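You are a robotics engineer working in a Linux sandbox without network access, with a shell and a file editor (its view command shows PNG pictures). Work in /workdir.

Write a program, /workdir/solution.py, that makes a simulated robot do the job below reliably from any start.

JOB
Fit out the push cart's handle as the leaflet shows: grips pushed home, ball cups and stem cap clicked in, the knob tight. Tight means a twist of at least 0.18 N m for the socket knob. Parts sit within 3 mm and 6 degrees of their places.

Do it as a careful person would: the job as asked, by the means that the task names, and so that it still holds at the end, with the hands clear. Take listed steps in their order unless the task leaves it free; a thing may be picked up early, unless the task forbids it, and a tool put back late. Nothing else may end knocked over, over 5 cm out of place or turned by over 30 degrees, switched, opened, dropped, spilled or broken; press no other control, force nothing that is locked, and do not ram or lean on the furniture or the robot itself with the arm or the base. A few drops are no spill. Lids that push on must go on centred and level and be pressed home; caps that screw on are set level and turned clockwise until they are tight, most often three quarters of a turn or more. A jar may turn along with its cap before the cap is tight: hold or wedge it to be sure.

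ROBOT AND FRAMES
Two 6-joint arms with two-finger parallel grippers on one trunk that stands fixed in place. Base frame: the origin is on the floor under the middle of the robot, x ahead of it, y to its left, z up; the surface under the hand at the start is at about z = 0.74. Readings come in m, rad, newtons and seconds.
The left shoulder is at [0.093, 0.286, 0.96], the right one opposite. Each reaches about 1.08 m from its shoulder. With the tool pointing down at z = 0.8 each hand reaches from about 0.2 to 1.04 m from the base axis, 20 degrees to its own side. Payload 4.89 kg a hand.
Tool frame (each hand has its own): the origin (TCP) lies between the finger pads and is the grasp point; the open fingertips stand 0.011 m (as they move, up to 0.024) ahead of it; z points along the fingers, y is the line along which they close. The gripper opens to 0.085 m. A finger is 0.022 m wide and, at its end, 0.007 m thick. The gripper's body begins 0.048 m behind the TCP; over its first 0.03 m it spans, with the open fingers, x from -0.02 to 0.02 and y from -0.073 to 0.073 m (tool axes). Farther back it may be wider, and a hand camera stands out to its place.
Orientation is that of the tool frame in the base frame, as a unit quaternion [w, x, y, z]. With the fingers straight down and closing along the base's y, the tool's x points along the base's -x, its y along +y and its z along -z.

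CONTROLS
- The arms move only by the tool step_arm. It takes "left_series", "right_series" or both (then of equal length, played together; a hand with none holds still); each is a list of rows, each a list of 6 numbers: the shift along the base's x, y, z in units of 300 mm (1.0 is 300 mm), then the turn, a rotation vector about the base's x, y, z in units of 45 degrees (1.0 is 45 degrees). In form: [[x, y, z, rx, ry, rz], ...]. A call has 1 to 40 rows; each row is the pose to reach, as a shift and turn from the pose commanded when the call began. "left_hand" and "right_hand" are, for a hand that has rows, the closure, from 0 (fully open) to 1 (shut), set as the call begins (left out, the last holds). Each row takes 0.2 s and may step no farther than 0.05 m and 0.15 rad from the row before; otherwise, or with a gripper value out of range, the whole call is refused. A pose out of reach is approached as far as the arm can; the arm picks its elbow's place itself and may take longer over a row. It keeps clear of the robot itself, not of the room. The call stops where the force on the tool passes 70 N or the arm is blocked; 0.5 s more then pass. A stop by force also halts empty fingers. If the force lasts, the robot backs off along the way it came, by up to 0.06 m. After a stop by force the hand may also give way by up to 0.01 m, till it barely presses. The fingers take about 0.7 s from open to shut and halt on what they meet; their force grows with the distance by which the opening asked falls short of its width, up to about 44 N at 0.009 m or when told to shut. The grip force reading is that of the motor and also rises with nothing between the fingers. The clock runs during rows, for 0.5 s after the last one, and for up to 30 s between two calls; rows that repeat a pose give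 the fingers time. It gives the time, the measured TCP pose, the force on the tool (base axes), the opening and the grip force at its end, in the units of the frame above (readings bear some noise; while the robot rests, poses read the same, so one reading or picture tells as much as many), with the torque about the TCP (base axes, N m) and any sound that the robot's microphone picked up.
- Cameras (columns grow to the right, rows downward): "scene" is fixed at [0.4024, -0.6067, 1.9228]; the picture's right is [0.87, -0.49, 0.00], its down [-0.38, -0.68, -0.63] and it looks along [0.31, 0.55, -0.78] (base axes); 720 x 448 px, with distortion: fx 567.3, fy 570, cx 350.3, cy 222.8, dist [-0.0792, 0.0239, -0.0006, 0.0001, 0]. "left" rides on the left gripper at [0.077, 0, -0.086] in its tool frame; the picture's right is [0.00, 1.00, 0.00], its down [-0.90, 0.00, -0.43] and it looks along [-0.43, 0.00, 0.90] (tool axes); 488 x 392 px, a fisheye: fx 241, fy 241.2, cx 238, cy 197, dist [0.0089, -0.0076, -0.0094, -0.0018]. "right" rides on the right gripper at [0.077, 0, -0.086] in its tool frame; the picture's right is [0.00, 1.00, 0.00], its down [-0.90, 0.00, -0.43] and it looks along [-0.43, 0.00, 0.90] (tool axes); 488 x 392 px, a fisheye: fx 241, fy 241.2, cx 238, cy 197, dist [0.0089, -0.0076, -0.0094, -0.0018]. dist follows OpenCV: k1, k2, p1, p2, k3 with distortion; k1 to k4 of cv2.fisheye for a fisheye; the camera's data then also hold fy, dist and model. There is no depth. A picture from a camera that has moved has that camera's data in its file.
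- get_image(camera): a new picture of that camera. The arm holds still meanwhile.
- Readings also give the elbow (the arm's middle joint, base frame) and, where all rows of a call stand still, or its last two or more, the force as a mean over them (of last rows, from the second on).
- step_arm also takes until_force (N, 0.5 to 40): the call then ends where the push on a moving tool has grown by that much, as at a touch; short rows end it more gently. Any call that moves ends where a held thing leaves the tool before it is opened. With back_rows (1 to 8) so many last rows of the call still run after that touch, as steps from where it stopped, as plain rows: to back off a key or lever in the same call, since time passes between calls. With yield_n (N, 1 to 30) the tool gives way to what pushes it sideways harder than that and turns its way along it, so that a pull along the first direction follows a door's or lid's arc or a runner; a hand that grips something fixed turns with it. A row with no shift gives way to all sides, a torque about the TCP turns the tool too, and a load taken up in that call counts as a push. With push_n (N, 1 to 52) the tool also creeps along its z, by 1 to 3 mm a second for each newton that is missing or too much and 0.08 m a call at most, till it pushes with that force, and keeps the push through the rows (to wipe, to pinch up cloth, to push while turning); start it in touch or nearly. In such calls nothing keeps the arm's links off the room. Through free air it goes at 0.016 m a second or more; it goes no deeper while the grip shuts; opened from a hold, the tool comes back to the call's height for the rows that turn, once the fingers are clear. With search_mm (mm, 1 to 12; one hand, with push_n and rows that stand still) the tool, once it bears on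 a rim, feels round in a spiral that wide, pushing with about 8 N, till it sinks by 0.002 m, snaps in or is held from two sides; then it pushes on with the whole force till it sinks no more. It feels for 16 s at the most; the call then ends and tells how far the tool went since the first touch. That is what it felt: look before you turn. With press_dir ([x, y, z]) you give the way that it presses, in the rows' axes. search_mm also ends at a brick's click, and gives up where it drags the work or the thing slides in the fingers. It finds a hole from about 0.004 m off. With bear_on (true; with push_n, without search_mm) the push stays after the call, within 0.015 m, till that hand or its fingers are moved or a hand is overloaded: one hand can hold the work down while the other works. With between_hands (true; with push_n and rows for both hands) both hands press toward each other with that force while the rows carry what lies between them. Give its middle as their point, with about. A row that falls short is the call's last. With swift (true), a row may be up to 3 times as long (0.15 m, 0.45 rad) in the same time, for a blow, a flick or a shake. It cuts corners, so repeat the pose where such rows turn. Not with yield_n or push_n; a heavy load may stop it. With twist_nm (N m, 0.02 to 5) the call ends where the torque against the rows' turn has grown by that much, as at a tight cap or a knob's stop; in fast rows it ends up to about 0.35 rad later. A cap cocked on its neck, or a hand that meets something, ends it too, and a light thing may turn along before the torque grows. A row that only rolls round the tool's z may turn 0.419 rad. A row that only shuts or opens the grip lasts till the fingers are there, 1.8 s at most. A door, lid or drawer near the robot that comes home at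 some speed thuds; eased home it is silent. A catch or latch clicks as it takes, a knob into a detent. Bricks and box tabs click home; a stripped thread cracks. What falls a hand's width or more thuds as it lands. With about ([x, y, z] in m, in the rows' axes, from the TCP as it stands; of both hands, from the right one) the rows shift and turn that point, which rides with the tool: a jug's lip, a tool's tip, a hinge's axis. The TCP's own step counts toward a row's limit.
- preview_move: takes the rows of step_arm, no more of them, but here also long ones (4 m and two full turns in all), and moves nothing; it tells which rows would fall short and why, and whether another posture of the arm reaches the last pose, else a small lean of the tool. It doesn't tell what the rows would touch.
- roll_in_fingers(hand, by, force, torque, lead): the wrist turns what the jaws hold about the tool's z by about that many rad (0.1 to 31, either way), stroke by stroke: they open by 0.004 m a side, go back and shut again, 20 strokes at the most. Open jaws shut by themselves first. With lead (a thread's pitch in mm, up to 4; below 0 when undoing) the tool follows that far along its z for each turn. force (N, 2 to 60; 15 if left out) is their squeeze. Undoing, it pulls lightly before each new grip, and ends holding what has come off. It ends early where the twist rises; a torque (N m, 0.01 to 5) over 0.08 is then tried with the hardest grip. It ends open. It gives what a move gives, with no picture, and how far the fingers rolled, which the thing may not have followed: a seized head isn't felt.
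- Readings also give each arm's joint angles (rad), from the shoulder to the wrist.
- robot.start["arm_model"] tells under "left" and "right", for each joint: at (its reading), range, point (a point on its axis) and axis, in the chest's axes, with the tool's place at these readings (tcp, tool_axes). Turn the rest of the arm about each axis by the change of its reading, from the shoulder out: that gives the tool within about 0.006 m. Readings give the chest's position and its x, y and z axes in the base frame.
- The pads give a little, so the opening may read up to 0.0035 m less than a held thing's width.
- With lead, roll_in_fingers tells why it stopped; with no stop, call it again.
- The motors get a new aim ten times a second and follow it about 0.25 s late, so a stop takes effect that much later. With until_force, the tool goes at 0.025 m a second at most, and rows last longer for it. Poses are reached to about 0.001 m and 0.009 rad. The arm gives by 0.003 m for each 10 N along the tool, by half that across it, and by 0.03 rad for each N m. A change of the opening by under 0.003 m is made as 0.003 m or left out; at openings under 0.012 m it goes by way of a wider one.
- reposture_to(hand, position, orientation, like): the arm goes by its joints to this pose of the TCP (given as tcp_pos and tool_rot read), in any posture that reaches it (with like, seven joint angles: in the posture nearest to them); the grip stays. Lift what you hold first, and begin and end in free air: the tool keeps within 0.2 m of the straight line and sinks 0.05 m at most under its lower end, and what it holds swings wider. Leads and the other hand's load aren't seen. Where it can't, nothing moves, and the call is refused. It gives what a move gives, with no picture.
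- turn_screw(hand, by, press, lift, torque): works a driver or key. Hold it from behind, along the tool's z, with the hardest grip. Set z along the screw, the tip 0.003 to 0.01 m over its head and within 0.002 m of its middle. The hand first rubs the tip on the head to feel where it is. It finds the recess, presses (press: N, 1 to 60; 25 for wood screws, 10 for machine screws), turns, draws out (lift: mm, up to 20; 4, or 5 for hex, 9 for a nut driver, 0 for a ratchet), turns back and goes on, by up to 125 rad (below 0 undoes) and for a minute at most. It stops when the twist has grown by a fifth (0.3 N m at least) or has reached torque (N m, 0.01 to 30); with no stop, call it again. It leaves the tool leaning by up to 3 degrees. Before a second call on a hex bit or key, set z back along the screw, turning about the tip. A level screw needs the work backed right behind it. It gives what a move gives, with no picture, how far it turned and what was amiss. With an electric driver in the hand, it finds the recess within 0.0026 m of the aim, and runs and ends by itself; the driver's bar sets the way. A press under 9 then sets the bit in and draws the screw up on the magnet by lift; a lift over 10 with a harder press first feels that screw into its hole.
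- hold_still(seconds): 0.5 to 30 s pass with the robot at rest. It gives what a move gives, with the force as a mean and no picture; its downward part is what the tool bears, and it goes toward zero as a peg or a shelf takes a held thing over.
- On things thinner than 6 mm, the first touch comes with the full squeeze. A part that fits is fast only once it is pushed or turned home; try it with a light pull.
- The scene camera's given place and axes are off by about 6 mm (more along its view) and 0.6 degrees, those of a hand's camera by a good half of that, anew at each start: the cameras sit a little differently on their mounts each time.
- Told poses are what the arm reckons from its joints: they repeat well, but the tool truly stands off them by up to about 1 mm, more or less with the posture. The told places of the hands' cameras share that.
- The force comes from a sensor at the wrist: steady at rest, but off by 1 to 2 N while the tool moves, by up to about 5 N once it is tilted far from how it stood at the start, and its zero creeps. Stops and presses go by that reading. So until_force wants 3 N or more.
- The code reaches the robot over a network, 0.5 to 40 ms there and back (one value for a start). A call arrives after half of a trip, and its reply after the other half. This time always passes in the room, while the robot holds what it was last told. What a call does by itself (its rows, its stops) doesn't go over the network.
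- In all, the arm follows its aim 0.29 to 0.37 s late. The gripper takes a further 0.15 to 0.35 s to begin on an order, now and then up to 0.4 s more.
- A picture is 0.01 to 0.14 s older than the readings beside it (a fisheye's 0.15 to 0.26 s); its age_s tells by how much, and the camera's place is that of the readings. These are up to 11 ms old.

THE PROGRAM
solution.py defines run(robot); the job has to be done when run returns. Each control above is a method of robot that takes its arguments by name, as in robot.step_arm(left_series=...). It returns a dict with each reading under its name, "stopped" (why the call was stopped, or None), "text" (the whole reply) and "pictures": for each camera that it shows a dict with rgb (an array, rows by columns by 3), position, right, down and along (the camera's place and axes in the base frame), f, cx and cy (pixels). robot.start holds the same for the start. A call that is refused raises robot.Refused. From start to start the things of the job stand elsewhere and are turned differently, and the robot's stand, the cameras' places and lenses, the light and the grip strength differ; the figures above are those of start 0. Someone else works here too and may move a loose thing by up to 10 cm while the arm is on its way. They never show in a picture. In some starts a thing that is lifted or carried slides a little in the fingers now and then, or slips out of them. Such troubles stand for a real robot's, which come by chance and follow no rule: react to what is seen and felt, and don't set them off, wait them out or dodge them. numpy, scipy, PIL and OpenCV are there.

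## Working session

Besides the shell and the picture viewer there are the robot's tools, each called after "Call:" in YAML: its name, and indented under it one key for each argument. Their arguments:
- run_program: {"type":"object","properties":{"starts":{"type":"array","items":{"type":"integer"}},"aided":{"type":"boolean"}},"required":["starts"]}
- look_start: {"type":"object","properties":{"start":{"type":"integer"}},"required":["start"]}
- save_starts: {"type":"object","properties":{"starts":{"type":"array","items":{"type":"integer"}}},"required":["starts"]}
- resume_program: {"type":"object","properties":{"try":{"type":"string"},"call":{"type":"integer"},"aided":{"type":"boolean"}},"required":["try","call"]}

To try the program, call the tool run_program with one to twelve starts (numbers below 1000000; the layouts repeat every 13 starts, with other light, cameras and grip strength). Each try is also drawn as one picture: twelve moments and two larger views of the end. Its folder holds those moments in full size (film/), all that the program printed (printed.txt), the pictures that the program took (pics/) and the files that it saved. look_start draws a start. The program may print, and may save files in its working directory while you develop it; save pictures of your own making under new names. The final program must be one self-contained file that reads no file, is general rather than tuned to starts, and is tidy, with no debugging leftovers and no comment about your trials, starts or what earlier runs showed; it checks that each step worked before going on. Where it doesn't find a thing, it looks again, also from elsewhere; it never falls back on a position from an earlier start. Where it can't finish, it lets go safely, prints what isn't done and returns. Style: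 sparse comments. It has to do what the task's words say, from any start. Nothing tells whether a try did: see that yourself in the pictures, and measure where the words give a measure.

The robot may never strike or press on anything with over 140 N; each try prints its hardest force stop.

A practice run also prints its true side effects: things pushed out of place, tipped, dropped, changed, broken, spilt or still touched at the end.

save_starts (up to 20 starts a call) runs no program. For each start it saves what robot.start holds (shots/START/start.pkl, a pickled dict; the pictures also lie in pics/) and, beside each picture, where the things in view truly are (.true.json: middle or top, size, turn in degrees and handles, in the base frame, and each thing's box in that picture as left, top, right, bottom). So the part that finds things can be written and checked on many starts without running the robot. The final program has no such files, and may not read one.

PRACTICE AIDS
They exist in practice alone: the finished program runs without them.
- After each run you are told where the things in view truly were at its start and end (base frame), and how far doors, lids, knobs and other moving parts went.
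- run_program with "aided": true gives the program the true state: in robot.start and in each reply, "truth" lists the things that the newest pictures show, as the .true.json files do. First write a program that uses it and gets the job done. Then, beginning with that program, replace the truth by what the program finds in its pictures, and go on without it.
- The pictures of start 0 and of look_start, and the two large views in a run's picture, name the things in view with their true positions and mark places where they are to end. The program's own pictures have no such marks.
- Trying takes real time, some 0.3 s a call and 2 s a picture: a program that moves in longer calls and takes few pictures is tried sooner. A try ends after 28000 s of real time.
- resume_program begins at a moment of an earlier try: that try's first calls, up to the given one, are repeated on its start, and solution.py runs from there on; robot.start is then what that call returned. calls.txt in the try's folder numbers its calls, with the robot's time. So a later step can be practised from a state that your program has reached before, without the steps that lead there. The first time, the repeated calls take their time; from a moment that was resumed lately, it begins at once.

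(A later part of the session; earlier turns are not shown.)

```bash
cd /workdir && cat p7_job.py
```

```text
# ---------------------------------------------------------------- the job

FAR_CORNER = np.array([1.12, 0.6])
SEARCH_ORDER = [BALLS, LIDS, SOCKETS, CAPS, CUPS, BRUSHES, TEES, PENCILS, HOLDERS, GRIPS, TUBES, KNOBS]
GRIP_LANES = Shape([slab(BAR_X - 35, BAR_X + 35, -BAR_END - 125, BAR_END + 125, -50, 60)])
TIGHT_TWIST = 0.3


def vantage(x, y, z, yaw=0, pitch=0):
    return frame([x, y, z], pointing(yaw * DEG, pitch * DEG))


def upright(part):
    """A standing part's pose without its lean, about the place where it is held."""
    hold = np.array(part.kind.hold) * MM
    axes = turn(swing(part.pose[:3, 2], UP)) @ part.pose[:3, :3]
    return frame(carry(part.pose, hold) - axes @ hold, axes)


class Job:
    def __init__(self, robot):
        self.rig = Rig(robot)
        self.hands = self.rig.hands
        self.parts, self.fixtures, self.console = [], [], {}
        self.corner = AREA_LOW

    def things(self, hand=None, but=(), loose=True):
        console = self.console[hand or self.hands[0]]
        return [(shape, console) for shape in (CONSOLE, BOARD, STUDS)] + self.fixtures + [
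            (part.kind.shape, part.pose) for part in self.parts if part not in but and (loose or part.seated)]

    def filled(self, kinds):
        return [(kind.shape, self.console[self.hands[0]] @ seat) for kind in kinds for seat in kind.seats]

    def goals(self, seat):
        return {hand: self.console[hand] @ seat for hand in self.hands}

    # ------------------------------------------------------------ looking

    def survey(self):
        left, right = self.hands
        self.rig.move_both([vantage(0.8, 0.4, 0.97), vantage(0.8, -0.16, 0.97)])
        views = [left.look(), right.look()]
        rough = spot(views, CONSOLE, frame(DECK * UP, yaw=-45 * DEG), 90 * DEG, cell=4 * MM, most=1)
        if not rough:
            raise Trouble("the console was not found")
        console = rough[0][0]
        close = {left: [vantage(0.03, 0.04, 0.11), vantage(0.03, 0.03, 0.1, -80), vantage(0.07, 0.03, 0.1, -10, 28),
                        vantage(-0.01, 0.11, 0.1, 70)],
                 right: [vantage(0.025, -0.075, 0.11, 10), vantage(0.01, -0.065, 0.11, 90),
                         vantage(0.07, -0.07, 0.11, 25, 28), vantage(-0.01, -0.15, 0.11, -50)]}
        wide = {left: [vantage(0.92, 0.42, 0.92, 0, 20), vantage(0.72, 0.38, 0.93)],
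                right: [vantage(0.92, -0.24, 0.93, 0, 25), vantage(0.72, -0.25, 0.95, -20)]}
        for near, far in ((left, right), (right, left)):
            own = []
            for pose, other in itertools.zip_longest(close[near], wide[far]):
                goals = {near: console @ pose, far: far.tool if other is None else other}
                self.rig.move_both([goals[left], goals[right]])
                own.append(near.look())
                views += own[-1:] + ([] if other is None else [far.look()])
            self.console[near], error = calibrate(own, console)
            log("calibration", near.side, self.console[near][:3, 3], error, near.eye.seat * 1e3)
            if error > 0.4:
                raise Trouble("the console was not seen clearly")
        self.corner = spot_bench_corner(views)
        for kind in SEARCH_ORDER:
            self.parts += [Part(kind, pose)
                           for pose in find(views, kind, self.things(), self.corner, FAR_CORNER, len(kind.seats))]
        leaflet = spot_leaflet(views, self.things())
        for kinds, margin, height in (([BALLS], 24, 12), (PEGS, 21, 20)):
            row = [part.pose for part in self.parts if part.kind in kinds]
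            self.fixtures += [rack_under(row, margin, height)] if len(row) > 1 else []
        self.fixtures += leaflet
        log("found", len(self.parts))

    def sight(self, hand, part):
        """Looks at a loose part from where the hand is; returns whether it is still where it was."""
        view = hand.look()
        others = self.things(hand, [part])
        pose, quality = refine([view], part.kind, part.pose, others, 5)
        log("sighted", part.kind.name, between(part.pose, pose) * 1e3, round(quality, 2))
        show(view, [(part.kind.shape, pose)], "take")
        if quality > 0.35:
            moved, part.pose = norm(carry(pose, part.kind.shape.middle) - carry(part.pose, part.kind.shape.middle)), pose
            return moved < 5 * MM
        self.search(part, [view])
        return False

    def search(self, part, views=()):
        """Finds a part again, near where it was or else anywhere on the bench."""
        views, near = list(views), part.pose[:2, 3]
        hand = self.hands[int(near[1] < self.console[self.hands[0]][1, 3])]
        x, y = np.clip(near + [0.02, 0], [0.68, -0.3], [0.86, 0.5])
        rounds = [([], 0.13), ([(hand, vantage(x, y, 0.95)), (hand, vantage(x, y, 0.95, -70 * hand.sign))], 0.2),
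                  ([(self.hands[y < 0.09], vantage(x, y, 0.96, 0, pitch)) for y in (0.42, 0.18, -0.02, -0.24)
                    for x, pitch in ((0.72, 0), (0.9, 20))], 1.0)]
        for places, reach in rounds:
            for looker, pose in places:
                self.travel(looker, pose, OPEN)
                views.append(looker.look())
            low, high = np.maximum(near - reach, self.corner), np.minimum(near + reach, FAR_CORNER)
            found = find(views, part.kind, self.things(but=[part]), low, high) if views else []
            if found:
                part.pose = found[0]
                log("refound", part.kind.name, part.pose[:3, 3])
                return
        raise Trouble(f"the {part.kind.name} was not found")

    # ------------------------------------------------------------ carrying

    def travel(self, hand, goal, opening=None, rest=2):
        for other in self.hands:
            if other is not hand and norm(between(other.tool, other.home)[:3]) > 0.02:
                self.hop(other, other.home)
        self.hop(hand, goal, opening, rest)

    def hop(self, hand, goal, opening=None, rest=0):
        """Up, across and down to the goal, no higher than it takes to clear everything."""
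        start = hand.tool
        points = hand_points(round(max(hand.width, opening or 0) / MM))[::2]
        if hand.part:
            points = np.vstack([points, carry(hand.held, hand.part.kind.shape.skin(4 * MM))])
        things = self.things(hand, [hand.part])
        for height in np.arange(np.clip(min(start[2, 3], goal[2, 3]), 0.8, 1.0), 1.05, 0.015):
            up, over = (shifted(pose, max(height - pose[2, 3], 0) * UP) for pose in (start, goal))
            if clearance(points, [up] + hand.line(up, over, 0.02), things, 0.022) > (0.02 if hand.part else 0.012):
                break
        hand.move(up, over, goal, opening=opening, stride=0.03 if hand.part else 0.045, rest=rest)

    def take(self, part, plan):
        hand, kind = plan.hand, part.kind
        grasp = upright(part) @ plan.spin @ plan.grasp
        top = carry(part.pose, kind.shape.points)[:, 2].max()
        self.travel(hand, shifted(grasp, max(top + 0.036 - grasp[2, 3], 0.03) * UP), plan.opening)
        if not self.sight(hand, part):
            raise Trouble(f"the {kind.name} has moved")
        grasp = upright(part) @ plan.spin @ plan.grasp
        above = shifted(grasp, (hand.tool[2, 3] - grasp[2, 3] - 0.006) * UP)
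        hand.move(above)
        caught = not hand.feel(grasp, 6, 0.01)
        if caught:
            hand.jaws(26 * MM if kind is GRIPS else 0)
            log("grasp miss", between(hand.tool, grasp) * 1e3, hand.width)
            caught = abs(hand.width / MM - (30 if kind is GRIPS else kind.width)) < 2.8
        if not caught:
            hand.jaws(plan.opening)
            hand.move(above)
            raise Trouble(f"the {kind.name} was not caught")
        hand.part, hand.held = part, inv(hand.tool) @ part.pose @ plan.spin
        hand.held[1, 3] -= (inv(hand.tool) @ grasp)[1, 3]
        note("grasped", hand)
        if kind not in RACKED:
            shift = way_clear(part, hand.tool, hand.width, self.things(hand, [part]))
            if shift.any():
                log("drawing out", shift * 1e3)
                hand.move(shifted(hand.tool, 2 * MM * UP), shifted(hand.tool, shift), stride=0.01)
        hand.move(shifted(hand.tool, 0.024 * UP), stride=0.012)

    def check_hold(self, hand):
        """Looks how the part sits in the fingers; returns the picture and how well the part was seen."""
        view, part = hand.look(), hand.part
        held, support = refit_held(view, part.kind, hand.held, self.things(hand, [part]))
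        log("held", between(hand.held, held) * 1e3, round(support, 2))
        note("aim", hand)
        hand.held = held
        return view, support

    def let_go(self, hand):
        part = hand.part
        part.pose, hand.part = hand.tool @ hand.held, None
        hand.jaws((part.kind.width + 6) * MM)
        hand.move(*raised(hand.tool, 15, 45), stride=0.02, rest=2)

    def set_down(self, hand, goal):
        """Stands the held part on the bench or back in its rack."""
        self.travel(hand, shifted(goal, 0.035 * UP) @ inv(hand.held))
        view, _ = self.check_hold(hand)
        show(view, [(hand.part.kind.shape, view.tool @ hand.held)], "down")
        hand.move(shifted(goal, 0.025 * UP) @ inv(hand.held))
        hand.feel(shifted(goal, -0.008 * UP) @ inv(hand.held), 4)
        part = hand.part
        self.let_go(hand)
        part.pose = frame([*part.pose[:2, 3], goal[2, 3]], goal[:3, :3])

    def free_places(self, part):
        """Places on the bench that stay clear of the whole job, the nearest first."""
        kind, console = part.kind, self.console[self.hands[0]]
        seat = console @ kind.seats[0]
        things = self.things(but=[part]) + self.filled(STEPS)
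        if not all(other.seated for other in self.parts if other.kind is GRIPS):
            things.append((GRIP_LANES, console))
        size = norm((kind.shape.points - kind.shape.middle)[:, :2], axis=1).max()
        low = self.corner + size + 0.012
        grid = np.dstack(np.meshgrid(np.arange(low[0], 1.0, 0.015), np.arange(low[1], 0.56 - size, 0.015))).reshape(-1, 2)
        room = np.min([shape.distances(pose, np.c_[grid, np.full(len(grid), BENCH + z)], 0.1)
                       for shape, pose in things for z in (0.008, 0.03, 0.055)], 0) - size
        cost = norm(grid - part.pose[:2, 3], axis=1) + 0.5 * norm(grid - seat[:2, 3], axis=1) + 6 * np.maximum(0.04 - room, 0)
        order = [k for k in np.argsort(cost) if room[k] > 0.012]
        axes = seat[:3, :3]
        return [frame([*(grid[k] - (axes @ kind.shape.middle)[:2]), BENCH + kind.rest * MM], axes) for k in order]

    def set_aside(self, part):
        """Moves a part to a free place from where it can be fitted."""
        kind, things = part.kind, self.things(but=[part])
        later = things + self.filled(STEPS[:STEPS.index(kind)])
        for place in self.free_places(part)[:60:4]:
            plan = plan_move(self.hands, part, dict.fromkeys(self.hands, place), things, False)
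            if plan and plan_move(self.hands, Part(kind, plan.goal), self.goals(kind.seats[0]), later, True):
                log("===== aside", kind.name, plan.hand.side, plan.goal[:3, 3], round(plan.room * 1e3, 1))
                self.take(part, plan)
                self.set_down(plan.hand, plan.goal)
                return
        raise Trouble(f"there is no way to move the {kind.name} aside")

    # ------------------------------------------------------------ seating

    def aim(self, hand, goal):
        """Looks at the held part over its goal; returns the goal as this picture has it."""
        view, support = self.check_hold(hand)
        part, console = hand.part, self.console[hand]
        held = (part.kind.shape, view.tool @ hand.held)
        seen, sure = fit_pose([view], CONSOLE, console, steps(x=0.7, y=0.7, z=0.2), (2, 2),
                              self.things(hand, [part])[3:] + [held])
        log("console", between(console, seen) * 1e3, round(sure, 2))
        show(view, [held, (CONSOLE, seen)], "aim")
        if support < 0.35:
            raise Trouble(f"the {part.kind.name} does not sit in the fingers as it should")
        return seen @ inv(console) @ goal if sure > 0.4 else goal

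    def line_up(self, hand, pose):
        hand.move(pose @ inv(hand.held), stride=0.01, rest=1)
        for _ in range(2):
            if norm(between(hand.tool @ hand.held, pose)[:3]) > 0.5 * MM:
                hand.move(pose @ inv(hand.held))

    def enter(self, hand, goal):
        """Leads the held part into its seat till it bears; returns the goal as last seen."""
        kind = hand.part.kind
        way = way_out(kind, goal)
        for attempt in range(4):
            start = shifted(goal, way * (kind.entry + 12) * MM) @ inv(hand.held)
            hand.move(start, stride=0.01, rest=2) if attempt else self.travel(hand, start)
            seen = self.aim(hand, goal)
            if kind is TEES:
                seen = shifted(seen, unit(hand.tool[:3, 0] * [1, 1, 0]) * (0, 1.8, -1.8, 0)[attempt] * MM)
            home = seen @ inv(hand.held)
            self.line_up(hand, shifted(seen, way * (kind.entry + 2.5) * MM))
            self.rig.snaps = 0
            depth = {GRIPS: kind.entry - 15}.get(kind, -6) * MM
            touched = kind is TEES and hand.feel(shifted(home, way * (kind.entry - 4) * MM), 3, 1.5 * MM)
            touched = touched or hand.feel(shifted(home, way * depth), 8 if kind is GRIPS else 4)
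            log("first touch", touched, self.short(hand, seen), between(hand.tool, home) * 1e3)
            enough = {GRIPS: kind.entry - 8, KNOBS: 7.4, LIDS: 3}.get(kind, kind.entry / 2)
            if self.short(hand, seen) > enough and kind is not TEES:
                hand.search(-way, 4 + 2 * attempt)
                log("searched", self.short(hand, seen), between(hand.tool, home) * 1e3)
            if self.short(hand, seen) <= enough:
                return seen
            hand.move(shifted(hand.tool, way * 8 * MM), stride=0.005)
        raise Trouble(f"the {kind.name} did not go in")

    def short(self, hand, goal):
        """How many mm the held part is from home."""
        return round(between(goal, hand.tool @ hand.held)[:3] @ way_out(hand.part.kind, goal) / MM, 2)

    def push_grip(self, hand, goal):
        way = way_out(GRIPS, goal)
        hand.jaws(0)
        log("width", hand.width)
        hand.feel(shifted(hand.tool, -way * (self.short(hand, goal) + 16) * MM), 32)
        log("pushed", self.short(hand, goal))

    def click_in(self, hand, goal):
        hand.push(-UP, 28, 8 * MM)
        log("pressed", self.short(hand, goal), self.rig.snaps)

    def press_home(self, hand, kind, goal):
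        """Presses on a part's top with the fingertips."""
        opening = 26 * MM if kind is CUPS else 0
        top = carry(goal, kind.shape.points)[:, 2].max() + finger_joints(opening)[1] * MM
        pose = frame([*goal[:2, 3], top], turn(swing(hand.tool[:3, 2], -UP)) @ hand.tool[:3, :3])
        hand.move(*raised(pose, 14), opening=opening, stride=0.01, rest=3)
        hand.push(-UP, 28, 16 * MM)
        log("fingertips", (hand.tool[2, 3] - top) / MM, self.rig.snaps)
        hand.move(*raised(pose, 35), stride=0.02, rest=2)

    def tighten(self, hand, goal):
        """Turns the knob down a lobe at a time, and the last of the way by degrees."""
        grasp, aim = inv(hand.held), hand.tool
        start = frame([*goal[:2, 3], (hand.tool @ hand.held)[2, 3]], goal[:3, :3])
        idle = hand.reading("wrist_torque")[2]

        def pose(angle, down=0.0):
            return shifted(start, -(min(0.15 * stroke, 3) + down) * MM * UP) @ frame(yaw=-angle * DEG) @ grasp

        for stroke in range(45):
            angle = 0
            while angle < 70:
                arc = [pose(a, 1.5 * (stroke < 3)) for a in np.arange(72, angle, -6)[::-1]]
                stopped = hand.play(arc + [pose(72)], start=aim, twist_nm=0.25)
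                aim, angle = (hand.tool, yaw_of(grasp @ inv(hand.tool) @ start) / DEG) if stopped else (pose(72), 72)
                twists = []
                while stopped and (len(twists) < 3 or twists[-1] > 0.11) and len(twists) < 20:
                    angle += 1.2
                    hand.play([pose(angle)] * 3, start=aim)
                    aim = pose(angle)
                    twists.append(hand.reading("wrist_torque")[2] - idle)
                    log("twist", stroke, round(angle, 1), round(twists[-1], 2))
                    if sum(twists[-2:]) / 2 > TIGHT_TWIST:
                        return
            hand.jaws((KNOBS.width + 8) * MM)
            idle = (idle + hand.reading("wrist_torque")[2]) / 2
            hand.play([pose(a) for a in np.linspace(angle, 0, 12)[1:]], start=aim)
            aim = pose(0)
            hand.jaws(0)
            if abs(hand.width / MM - KNOBS.width) > 2.5:
                raise Trouble("the knob came off its stud")
        raise Trouble("the knob did not get tight")

    def seat(self, part, plan):
        hand, kind = plan.hand, part.kind
        goal = plan.goal
        if kind is KNOBS:
            goal = stroke_start(hand, goal, plan.grasp, self.things(hand, [part]))
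        goal = self.enter(hand, goal)
        if kind is GRIPS:
            self.push_grip(hand, goal)
        elif kind in (CAPS, CUPS):
            self.click_in(hand, goal)
        elif kind is KNOBS:
            self.tighten(hand, goal)
            goal = frame(goal[:3, 3], (hand.tool @ hand.held)[:3, :3])
        self.let_go(hand)
        if kind in (CAPS, CUPS) and not self.rig.snaps:
            self.press_home(hand, kind, goal)
        view = hand.look()
        others = self.things(hand, [part])
        pose, support = fit_pose([view], kind.shape, goal, steps(x=0.5, y=0.5, z=0.3, rx=1, ry=1), (2, 2), others)
        log("seated", between(goal, pose) * 1e3, round(support, 2))
        show(view, [(kind.shape, pose)], "done")
        note("done", hand, part)
        part.pose, part.seated = goal, True

    # ------------------------------------------------------------ the steps

    def advance(self, kind, seat):
        """Fits a part to the seat, or else moves one thing that stands in the way of that."""
        goals = self.goals(seat)
        loose = sorted((part for part in self.parts if part.kind is kind and not part.seated),
                       key=lambda part: -part.pose[1, 3] * (np.sign(seat[1, 3]) if kind is GRIPS else 1))
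        movable = [part for part in self.parts if not part.seated and part.kind not in RACKED]
        for part in loose:
            others = [other for other in movable if other is not part]
            plan = plan_move(self.hands, part, goals, self.things(but=[part]), True)
            if plan and not crowding(part, plan, others, 3 * MM):
                log("=====", kind.name, plan.hand.side, round(plan.room * 1e3, 1), round(plan.cost, 2))
                self.take(part, plan)
                self.seat(part, plan)
                return True
        part = loose[0]
        others = [other for other in movable if other is not part]
        plan = plan_move(self.hands, part, goals, self.things(but=movable + [part]), True)
        crowd = crowding(part, plan, others, ROOMY) if plan else []
        self.set_aside(crowd[0] if crowd else part)
        return False

    def free_hemmed(self):
        """Moves a part aside that earlier steps would leave too little room to pick up; returns whether none is left."""
        for part in self.parts:
            earlier = self.filled(STEPS[:STEPS.index(part.kind)])
            if part.kind not in RACKED and clearance(part.kind.shape.points, [part.pose], earlier, 0.05) < 0.045:
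                plan = plan_move(self.hands, part, self.goals(part.kind.seats[0]), self.things(loose=False) + earlier, True)
                if plan is None or plan.room < 4 * MM:
                    self.set_aside(part)
                    return False
        return True

    def recover(self):
        """After a mishap: puts down what is still held, and finds again what was dropped."""
        for hand in self.hands:
            part = hand.part
            if part and hand.width / MM < part.kind.width - 2.8 - 5 * (part.kind is GRIPS):
                part.pose, hand.part = hand.tool @ hand.held, None
                note("dropped", hand, part)
                self.search(part)
            elif part:
                hand.move(shifted(hand.tool, 0.02 * UP))
                self.set_down(hand, part.pose if part.kind in RACKED else self.free_places(part)[0])

    def persist(self, step, *arguments):
        for _ in range(8):
            try:
                self.recover()
                if step(*arguments):
                    return
            except Trouble as trouble:
                log("TROUBLE", trouble)
                if "not found" in str(trouble) or "no way" in str(trouble):
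                    break
        log("GAVE UP")


def run(robot):
    job = begin(Job, robot)
    if not any(part.seated for part in job.parts):
        job.persist(job.free_hemmed)
    for kind in STEPS:
        for seat in kind.seats:
            if wanted(job, kind, seat):
                job.persist(job.advance, kind, seat)
    for hand in job.hands:
        job.hop(hand, hand.home)
    finish(job)
```

```bash
cd /workdir && cat p1_geometry.py p2_models.py
```

```text
"""Fits out the push cart's handle console, step by step as its leaflet shows."""
import itertools
from dataclasses import dataclass
from functools import cached_property, lru_cache

import cv2
import numpy as np
from scipy.ndimage import gaussian_filter1d, map_coordinates, maximum_filter
from scipy.optimize import least_squares
from scipy.spatial import ConvexHull
from scipy.spatial.transform import Rotation

MM = 0.001
DEG = np.pi / 180
UP = np.array([0.0, 0.0, 1.0])
inv = np.linalg.inv
norm = np.linalg.norm


# ---------------------------------------------------------------- geometry

def turn(vector):
    return Rotation.from_rotvec(vector).as_matrix()


def frame(at=(0, 0, 0), axes=None, yaw=0.0):
    pose = np.eye(4)
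    pose[:3, :3] = turn(yaw * UP) if axes is None else axes
    pose[:3, 3] = at
    return pose


def carry(pose, points):
    return np.asarray(points) @ pose[:3, :3].T + pose[:3, 3]


def shifted(pose, shift):
    return frame(pose[:3, 3] + shift, pose[:3, :3])


def nudged(pose, step):
    """The pose shifted by step[:3] and turned about its own origin by step[3:]."""
    return frame(pose[:3, 3] + step[:3], turn(step[3:]) @ pose[:3, :3])


def between(start, end):
    """The step that nudges start into end."""
    return np.r_[end[:3, 3] - start[:3, 3], Rotation.from_matrix(end[:3, :3] @ start[:3, :3].T).as_rotvec()]


def swing(source, target):
    """The least turn, as a vector, that takes one direction into another."""
    axis = np.cross(source, target)
    return unit(axis) * np.arctan2(norm(axis), source @ target)


def yaw_of(pose):
    return np.arctan2(pose[1, 0], pose[0, 0])


def wrap(angle, period=2 * np.pi):
    return (angle + period / 2) % period - period / 2


def unit(vector):
    return vector / (norm(vector, axis=-1, keepdims=True) + 1e-12)


def heading(angle):
    return np.array([np.cos(angle), np.sin(angle), 0.0])


def circle(radius, z, x=0, y=0, count=40):
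    angle = np.arange(count) * 2 * np.pi / count
    return np.c_[x + radius * np.cos(angle), y + radius * np.sin(angle), np.full(count, z)]


def oblong(x0, x1, y0, y1, z, corner=0):
    if not corner:
        return np.array([[x1, y1, z], [x0, y1, z], [x0, y0, z], [x1, y0, z]], float)
    centres = oblong(x0 + corner, x1 - corner, y0 + corner, y1 - corner, z)
    return np.array([centre + corner * heading((k + j / 4) * np.pi / 2)
                     for k, centre in enumerate(centres) for j in range(5)])


def lathe(*profile, x=0, y=0):
    return np.vstack([circle(radius, z, x, y) for radius, z in profile])


def rod(radius, z0, z1, bevel=0.0, x=0, y=0):
    if not bevel:
        return lathe((radius, z0), (radius, z1), x=x, y=y)
    return lathe((radius - bevel, z0), (radius, z0 + bevel), (radius, z1 - bevel),
                 (radius - bevel, z1), x=x, y=y)


def slab(x0, x1, y0, y1, z0, z1, corner=0, bevel=0.0):
    layers = [(bevel, z0), (0, z0 + bevel), (0, z1 - bevel), (bevel, z1)] if bevel else [(0, z0), (0, z1)]
    return np.vstack([oblong(x0 + d, x1 - d, y0 + d, y1 - d, z, max(corner - d, 0.1) if corner else 0)
                      for d, z in layers])


def sphere(radius, count=900):
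    z = (np.arange(count) + 0.5) / count * 2 - 1
    angle = np.arange(count) * np.pi * (3 - np.sqrt(5))
    return radius * np.c_[np.sqrt(1 - z * z) * np.cos(angle), np.sqrt(1 - z * z) * np.sin(angle), z]


class Shape:
    """Convex pieces and flat closed rims (anticlockwise, seen from outside), given in mm."""

    def __init__(self, pieces, rims=(), colour=None):
        loops = [np.asarray(points, float) * MM for points in list(pieces) + list(rims)]
        ends = np.cumsum([len(points) for points in loops])
        spans = [np.arange(end - len(points), end) for end, points in zip(ends, loops)]
        self.points = np.vstack(loops)
        self.pieces, self.rims = spans[:len(pieces)], spans[len(pieces):]
        self.colour = colour
        self.planes = [self._faces(points) for points in loops[:len(pieces)]]
        self.boxes = [(points.min(0), points.max(0)) for points in loops[:len(pieces)]]
        self.middle = (self.points.min(0) + self.points.max(0)) / 2
        self.radius = norm(self.points - self.middle, axis=1).max()

    @staticmethod
    def _faces(points):
        normals = ConvexHull(points).equations[:, :3]
        normals = normals[np.unique(np.round(normals * 3), axis=0, return_index=True)[1]]
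        normals = np.vstack([normals, np.eye(3), -np.eye(3)])
        return np.c_[normals, -(points @ normals.T).max(0)]

    def distances(self, pose, points, limit=0.03):
        """About how far each point is from the shape, at most limit; below 0 inside."""
        local = (points - pose[:3, 3]) @ pose[:3, :3]
        found = np.full(len(points), limit)
        close = np.flatnonzero(norm(local - self.middle, axis=1) < self.radius + limit)
        for planes, (low, high) in zip(self.planes, self.boxes):
            near = close[((local[close] > low - limit) & (local[close] < high + limit)).all(1)]
            found[near] = np.minimum(found[near], (local[near] @ planes[:, :3].T + planes[:, 3]).max(1))
        return found

    @lru_cache(maxsize=64)
    def skin(self, spacing):
        """Points spread over the surface."""
        found = []
        for piece in self.pieces:
            for a, b, c in self.points[piece][ConvexHull(self.points[piece]).simplices]:
                count = int(max(norm(a - b), norm(b - c), norm(c - a)) / spacing * 1.5) + 1
                u, v = np.tril_indices(count + 1)
                found.append(a + np.outer(u, b - a) / count + np.outer(v, c - b) / count)
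        found = np.vstack(found)
        outermost = found[np.argsort(-norm(found - self.middle, axis=1))]
        return outermost[np.unique(np.round(outermost / spacing), axis=0, return_index=True)[1]]

    @cached_property
    def core(self):
        """Points well inside the first piece, which bears the shape's colour."""
        points = self.points[self.pieces[0]]
        picks = np.random.default_rng(0).integers(len(points), size=(2, 120))
        mix = np.linspace(0, 1, 120)[:, None]
        return 0.8 * (mix * points[picks[0]] + (1 - mix) * points[picks[1]]) + 0.2 * points.mean(0)

    def pierced(self, pose, eye, points, reach=1.0, skip=None):
        """Which sight lines from the eye, up to reach times as far as the points, pass through the shape."""
        start = (eye - pose[:3, 3]) @ pose[:3, :3]
        rays = (points - eye) @ pose[:3, :3]
        hit = np.zeros(len(points), bool)
        if not (norm(np.cross(unit(rays), self.middle - start), axis=1) < self.radius).any():
            return hit
        for index, planes in enumerate(self.planes):
            height = planes[:, :3] @ start + planes[:, 3]
            slope = rays @ planes[:, :3].T + 1e-12
            cut = -height / slope
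            enter = np.where(slope < 0, cut, 0).max(1)
            leave = np.where(slope > 0, cut, np.inf).min(1)
            hit |= (enter < np.minimum(leave, reach)) & (True if skip is None else skip != index)
        return hit


# ---------------------------------------------------------------- the gripper

def finger_joints(opening):
    """In mm, in the tool's y and z: the pad's face and tip, and the joints of one finger's links."""
    face = opening / MM / 2
    knuckle = np.array([face + 7.5, -77.5 + np.sqrt(57.5 ** 2 - (face - 5.7) ** 2)])
    swing = np.arcsin(37 / 57.5) - np.arcsin((face - 5.7) / 57.5)
    crank = np.array([30.6, -83.5]) + 31.8 * np.array([np.cos(swing - 0.13), np.sin(swing - 0.13)])
    return face, knuckle[1] + 44.5, knuckle, knuckle + [18, -6.5], crank


def finger_shape(opening):
    face, tip, knuckle, heel, crank = finger_joints(opening)

    def link(half_width, *joints):
        return np.array([[x, y + 6.5 * np.cos(a), z + 6.5 * np.sin(a)] for x in (-half_width, half_width)
                         for y, z in joints for a in np.arange(8) * np.pi / 4])

    side = [slab(-11, 11, face, face + 7.5, tip - 37.5, tip),
            slab(-7.5, 7.5, face + 7, face + 14, tip - 42, tip - 10),
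            link(13.5, knuckle, heel), link(19.5, (13.2, -77.5), knuckle), link(13.5, heel, crank),
            link(13.5, crank, (30.6, -83.5))]
    return Shape(side + [points * [1, -1, 1] for points in side] + [slab(-37, 37, -37, 37, -150, -65, 25)])


@lru_cache(maxsize=None)
def hand_points(opening_mm):
    """The surface of the gripper, its camera and the wrist."""
    fingers = finger_shape(opening_mm * MM)
    fine, coarse = fingers.skin(3.5 * MM), fingers.skin(7 * MM)
    bulk = Shape([slab(30, 100, -24, 24, -135, -72), rod(45, -300, -140)]).skin(12 * MM)
    return np.vstack([fine[fine[:, 2] > -20 * MM], coarse[coarse[:, 2] <= -20 * MM], bulk])


# ---------------------------------------------------------------- the console
# Its frame: the middle cup hole on its top face; x away from the bar, y along the bar.

BENCH = 0.74
DECK = BENCH + 50 * MM
BAR_X, BAR_Z, BAR_END, COLLAR = -56, 3.6, 158.2, 56


def along_bar(points):
    return points[:, [0, 2, 1]] + [BAR_X, 0, BAR_Z]


CONSOLE = Shape(
    [slab(-26, 86, -110, 110, -26, 0, 11.5), slab(20.2, 72, -206.2, -90, -26, 0, 11.5),
     slab(28.2, 63.8, 100, 130.3, -26, 0, 3), slab(-74, -26, -23, 23, -14.4, 20.2, 3, 1.5),
     along_bar(rod(11, -BAR_END, BAR_END, 1.5)), along_bar(rod(15.7, COLLAR - 4, COLLAR)),
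     along_bar(rod(15.7, -COLLAR, 4 - COLLAR))],
    [circle(12.7, 0, 0, y) for y in (-60, 0, 60)] + [circle(2.75, 0, 60, y) for y in (-12, -40, -68)]
    + [circle(6.7, 0, -4, -96), circle(4, 0, 60, -96), oblong(35.6, 78.2, 9.7, 100.4, 0),
       oblong(35.5, 56.6, 115.7, 126.8, 0)], "grey")


# ---------------------------------------------------------------- the parts

def star(radius, z):
    angle = np.arange(60) * np.pi / 30
    spoke = radius + 1.7 * np.sin(5 * angle)
    return np.c_[spoke * np.cos(angle), spoke * np.sin(angle), np.full(60, z)]


def sleeve(squash=1.0):
    size = np.array([1, squash, 1])
    return Shape([rod(16.7, -50, 50, 1.7)[:, [2, 0, 1]] * size],
                 [circle(11.5, 50)[:, [2, 0, 1]] * size, circle(11.5, -50)[::-1, [2, 0, 1]] * size], "dark")


GRIP = sleeve()
CAP = Shape([rod(13.7, 0, 14.1, 0.8)], [circle(12.9, 14.4)], "red")
CUP = Shape([rod(20, 9.8, 22.4, 1), rod(12, 0, 11, 0.8)], [circle(15, 22.4)], "green")
BALL = Shape([sphere(21.4)], [], "white")
LID = Shape([slab(-49, 49, -25, 25, 6.3, 10, 3), slab(-45, 45, -21, 21, 0, 7), slab(-20, 20, -5, 5, 9, 24, 1)],
            [oblong(-49, 49, -25, 25, 10, 3), oblong(-19.8, 19.8, -4.7, 4.7, 23.8)], "blue")
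TEE = Shape([lathe((0.8, 0), (2.1, 6), (2.1, 45)), lathe((2.1, 44), (5.4, 53), (5.4, 54))], [], "orange")
PENCIL = Shape([rod(3.2, 0, 74), lathe((3.2, 73.5), (0.5, 88))], [], "yellow")
BRUSH = Shape([rod(5.8, 0, 52), rod(5.8, 51, 69), rod(8.7, 68, 77), rod(8.1, 76, 96)], [], "blue")
HOLDER = Shape([rod(38, 0, 55.8, 0.6), slab(36, 53, -9.8, 9.8, 48, 55.8), slab(43, 53, -9.8, 9.8, 26, 50)],
               [circle(35.3, 55.8)], "dark")
HOOK = Shape([slab(37, 53, -9.7, 9.7, 53, 56)], [], "grey")
SOCKET = Shape([np.vstack([rod(14.1, 0, 12, 0.6), rod(20.9, 0, 12, 0.6, 54)]), rod(20.9, 0, 35, 0.3, 54)],
               [circle(15.35, 35, 54), circle(4.3, 12), circle(3.4, 12, 22)], "red")
KNOB = Shape([np.vstack([star(15.1, 11), star(15.1, 20.1), star(12.9, 22.4)]), rod(10.1, 0, 12)],
             [star(15.3, 20.3)], "dark")
TUBE = Shape([rod(14.85, 0, 100, 1), rod(17.7, 96, 110.6, 1.3)], [circle(12.9, 110.7)], "dark")
BOARD = Shape([slab(-78, 92, -97, 97, -50, -40), slab(-22, 82, -60, 60, -41, -25)])
STUDS = Shape([rod(4.5, 20, 30, x=-54), rod(3.5, 0, 21, x=46, y=-130), rod(3, 0, 10, x=46, y=-152)])


def at(x, y, z, yaw=0):
    return frame(np.array([x, y, z]) * MM, yaw=yaw * DEG)


@dataclass(eq=False)
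class Kind:
    """A sort of part. Lengths are in mm, angles in degrees; heights count from the part's origin."""
    name: str
    shape: Shape
    seats: list
    entry: float             # its way from the mouth of its seat to home
    width: float             # what the jaws close on
    hold: tuple              # the middle of that
    tip: float               # the lowest that the fingertips may come
    period: float = 0        # the turn after which it looks the same; 0 if it is round
    keyed: bool = False      # whether it has to be turned one way in its seat
    rest: float = 0          # its height over the bench as it is laid out
    pitches: tuple = (0, 15, 30)
    across: tuple = (0,)     # the ways that the hand may head
    around: tuple = (0,)     # turns of the whole grasp about the part's axis
    along: tuple = (0,)      # shifts of the whole grasp along the part's x


STEEP = (0, 15, 25, 35, 45)
SUNK = Shape([rod(30, 0, 19)])
GRIPS = Kind("foam grip", GRIP, [at(BAR_X, side * (COLLAR + 50), BAR_Z, -90 * side) for side in (1, -1)],
             BAR_END - COLLAR, 33, (-20, 0, 0), -12, 180, True, rest=16.5, pitches=(0, 15, -15), across=(0, 180),
             along=(0, -14, 18))
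CAPS = Kind("stem cap", CAP, [at(-54, 0, 20.2)], 9.6, 28, (0, 0, 9), 2.5)
CUPS = Kind("ball cup", CUP, [at(0, y, -10) for y in (-60, 0, 60)], 10, 39.5, (0, 0, 18), 12)
BALLS = Kind("golf ball", BALL, [at(0, y, 27.3) for y in (0, -60, 60)], 6, 42.7, (0, 0, 0), -11, rest=30, pitches=STEEP)
LIDS = Kind("lid", LID, [at(57, 55, -6.5, 90)], 6.5, 10, (0, 0, 19), 12, 180, True, across=(0, 180))
TEES = Kind("golf tee", TEE, [at(60, y, -22) for y in (-12, -40, -68)], 22, 10.8, (0, 0, 53), 38, rest=5, pitches=STEEP)
PENCILS = Kind("pencil", PENCIL, [at(60, -96, -22)], 22, 7, (0, 0, 64), 48, rest=5, pitches=STEEP)
BRUSHES = Kind("brush", BRUSH, [at(-4, -96, -22)], 22, 17.6, (0, 0, 72), 58, rest=5, pitches=STEEP)
HOLDERS = Kind("drink holder", HOLDER, [at(46, 169.2, -48, -90)], 22, 4.4, (0, -36, 46), 34, 360, True,
               pitches=(0, 15), across=(0, 180), around=(0, 180, 40, 140, -45, -135, -90))
SOCKETS = Kind("umbrella socket", SOCKET, [at(46, -130, 0, -90)], 21, 42, (54, 0, 26), 14, 360, True,
               pitches=(0, 15), across=tuple(range(0, 360, 30)))
KNOBS = Kind("knob", KNOB, [at(46, -130, 13)], 8, 31.6, (0, 1.2, 17), 9, 72, across=(0, 180))
TUBES = Kind("umbrella tube", TUBE, [at(46, -184, 12)], 24, 35.6, (0, 0, 103), 88)
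STEPS = [GRIPS, CAPS, CUPS, BALLS, LIDS, TEES, PENCILS, BRUSHES, HOLDERS, SOCKETS, KNOBS, TUBES]
PEGS = (TEES, PENCILS, BRUSHES)
RACKED = PEGS + (BALLS,)
```

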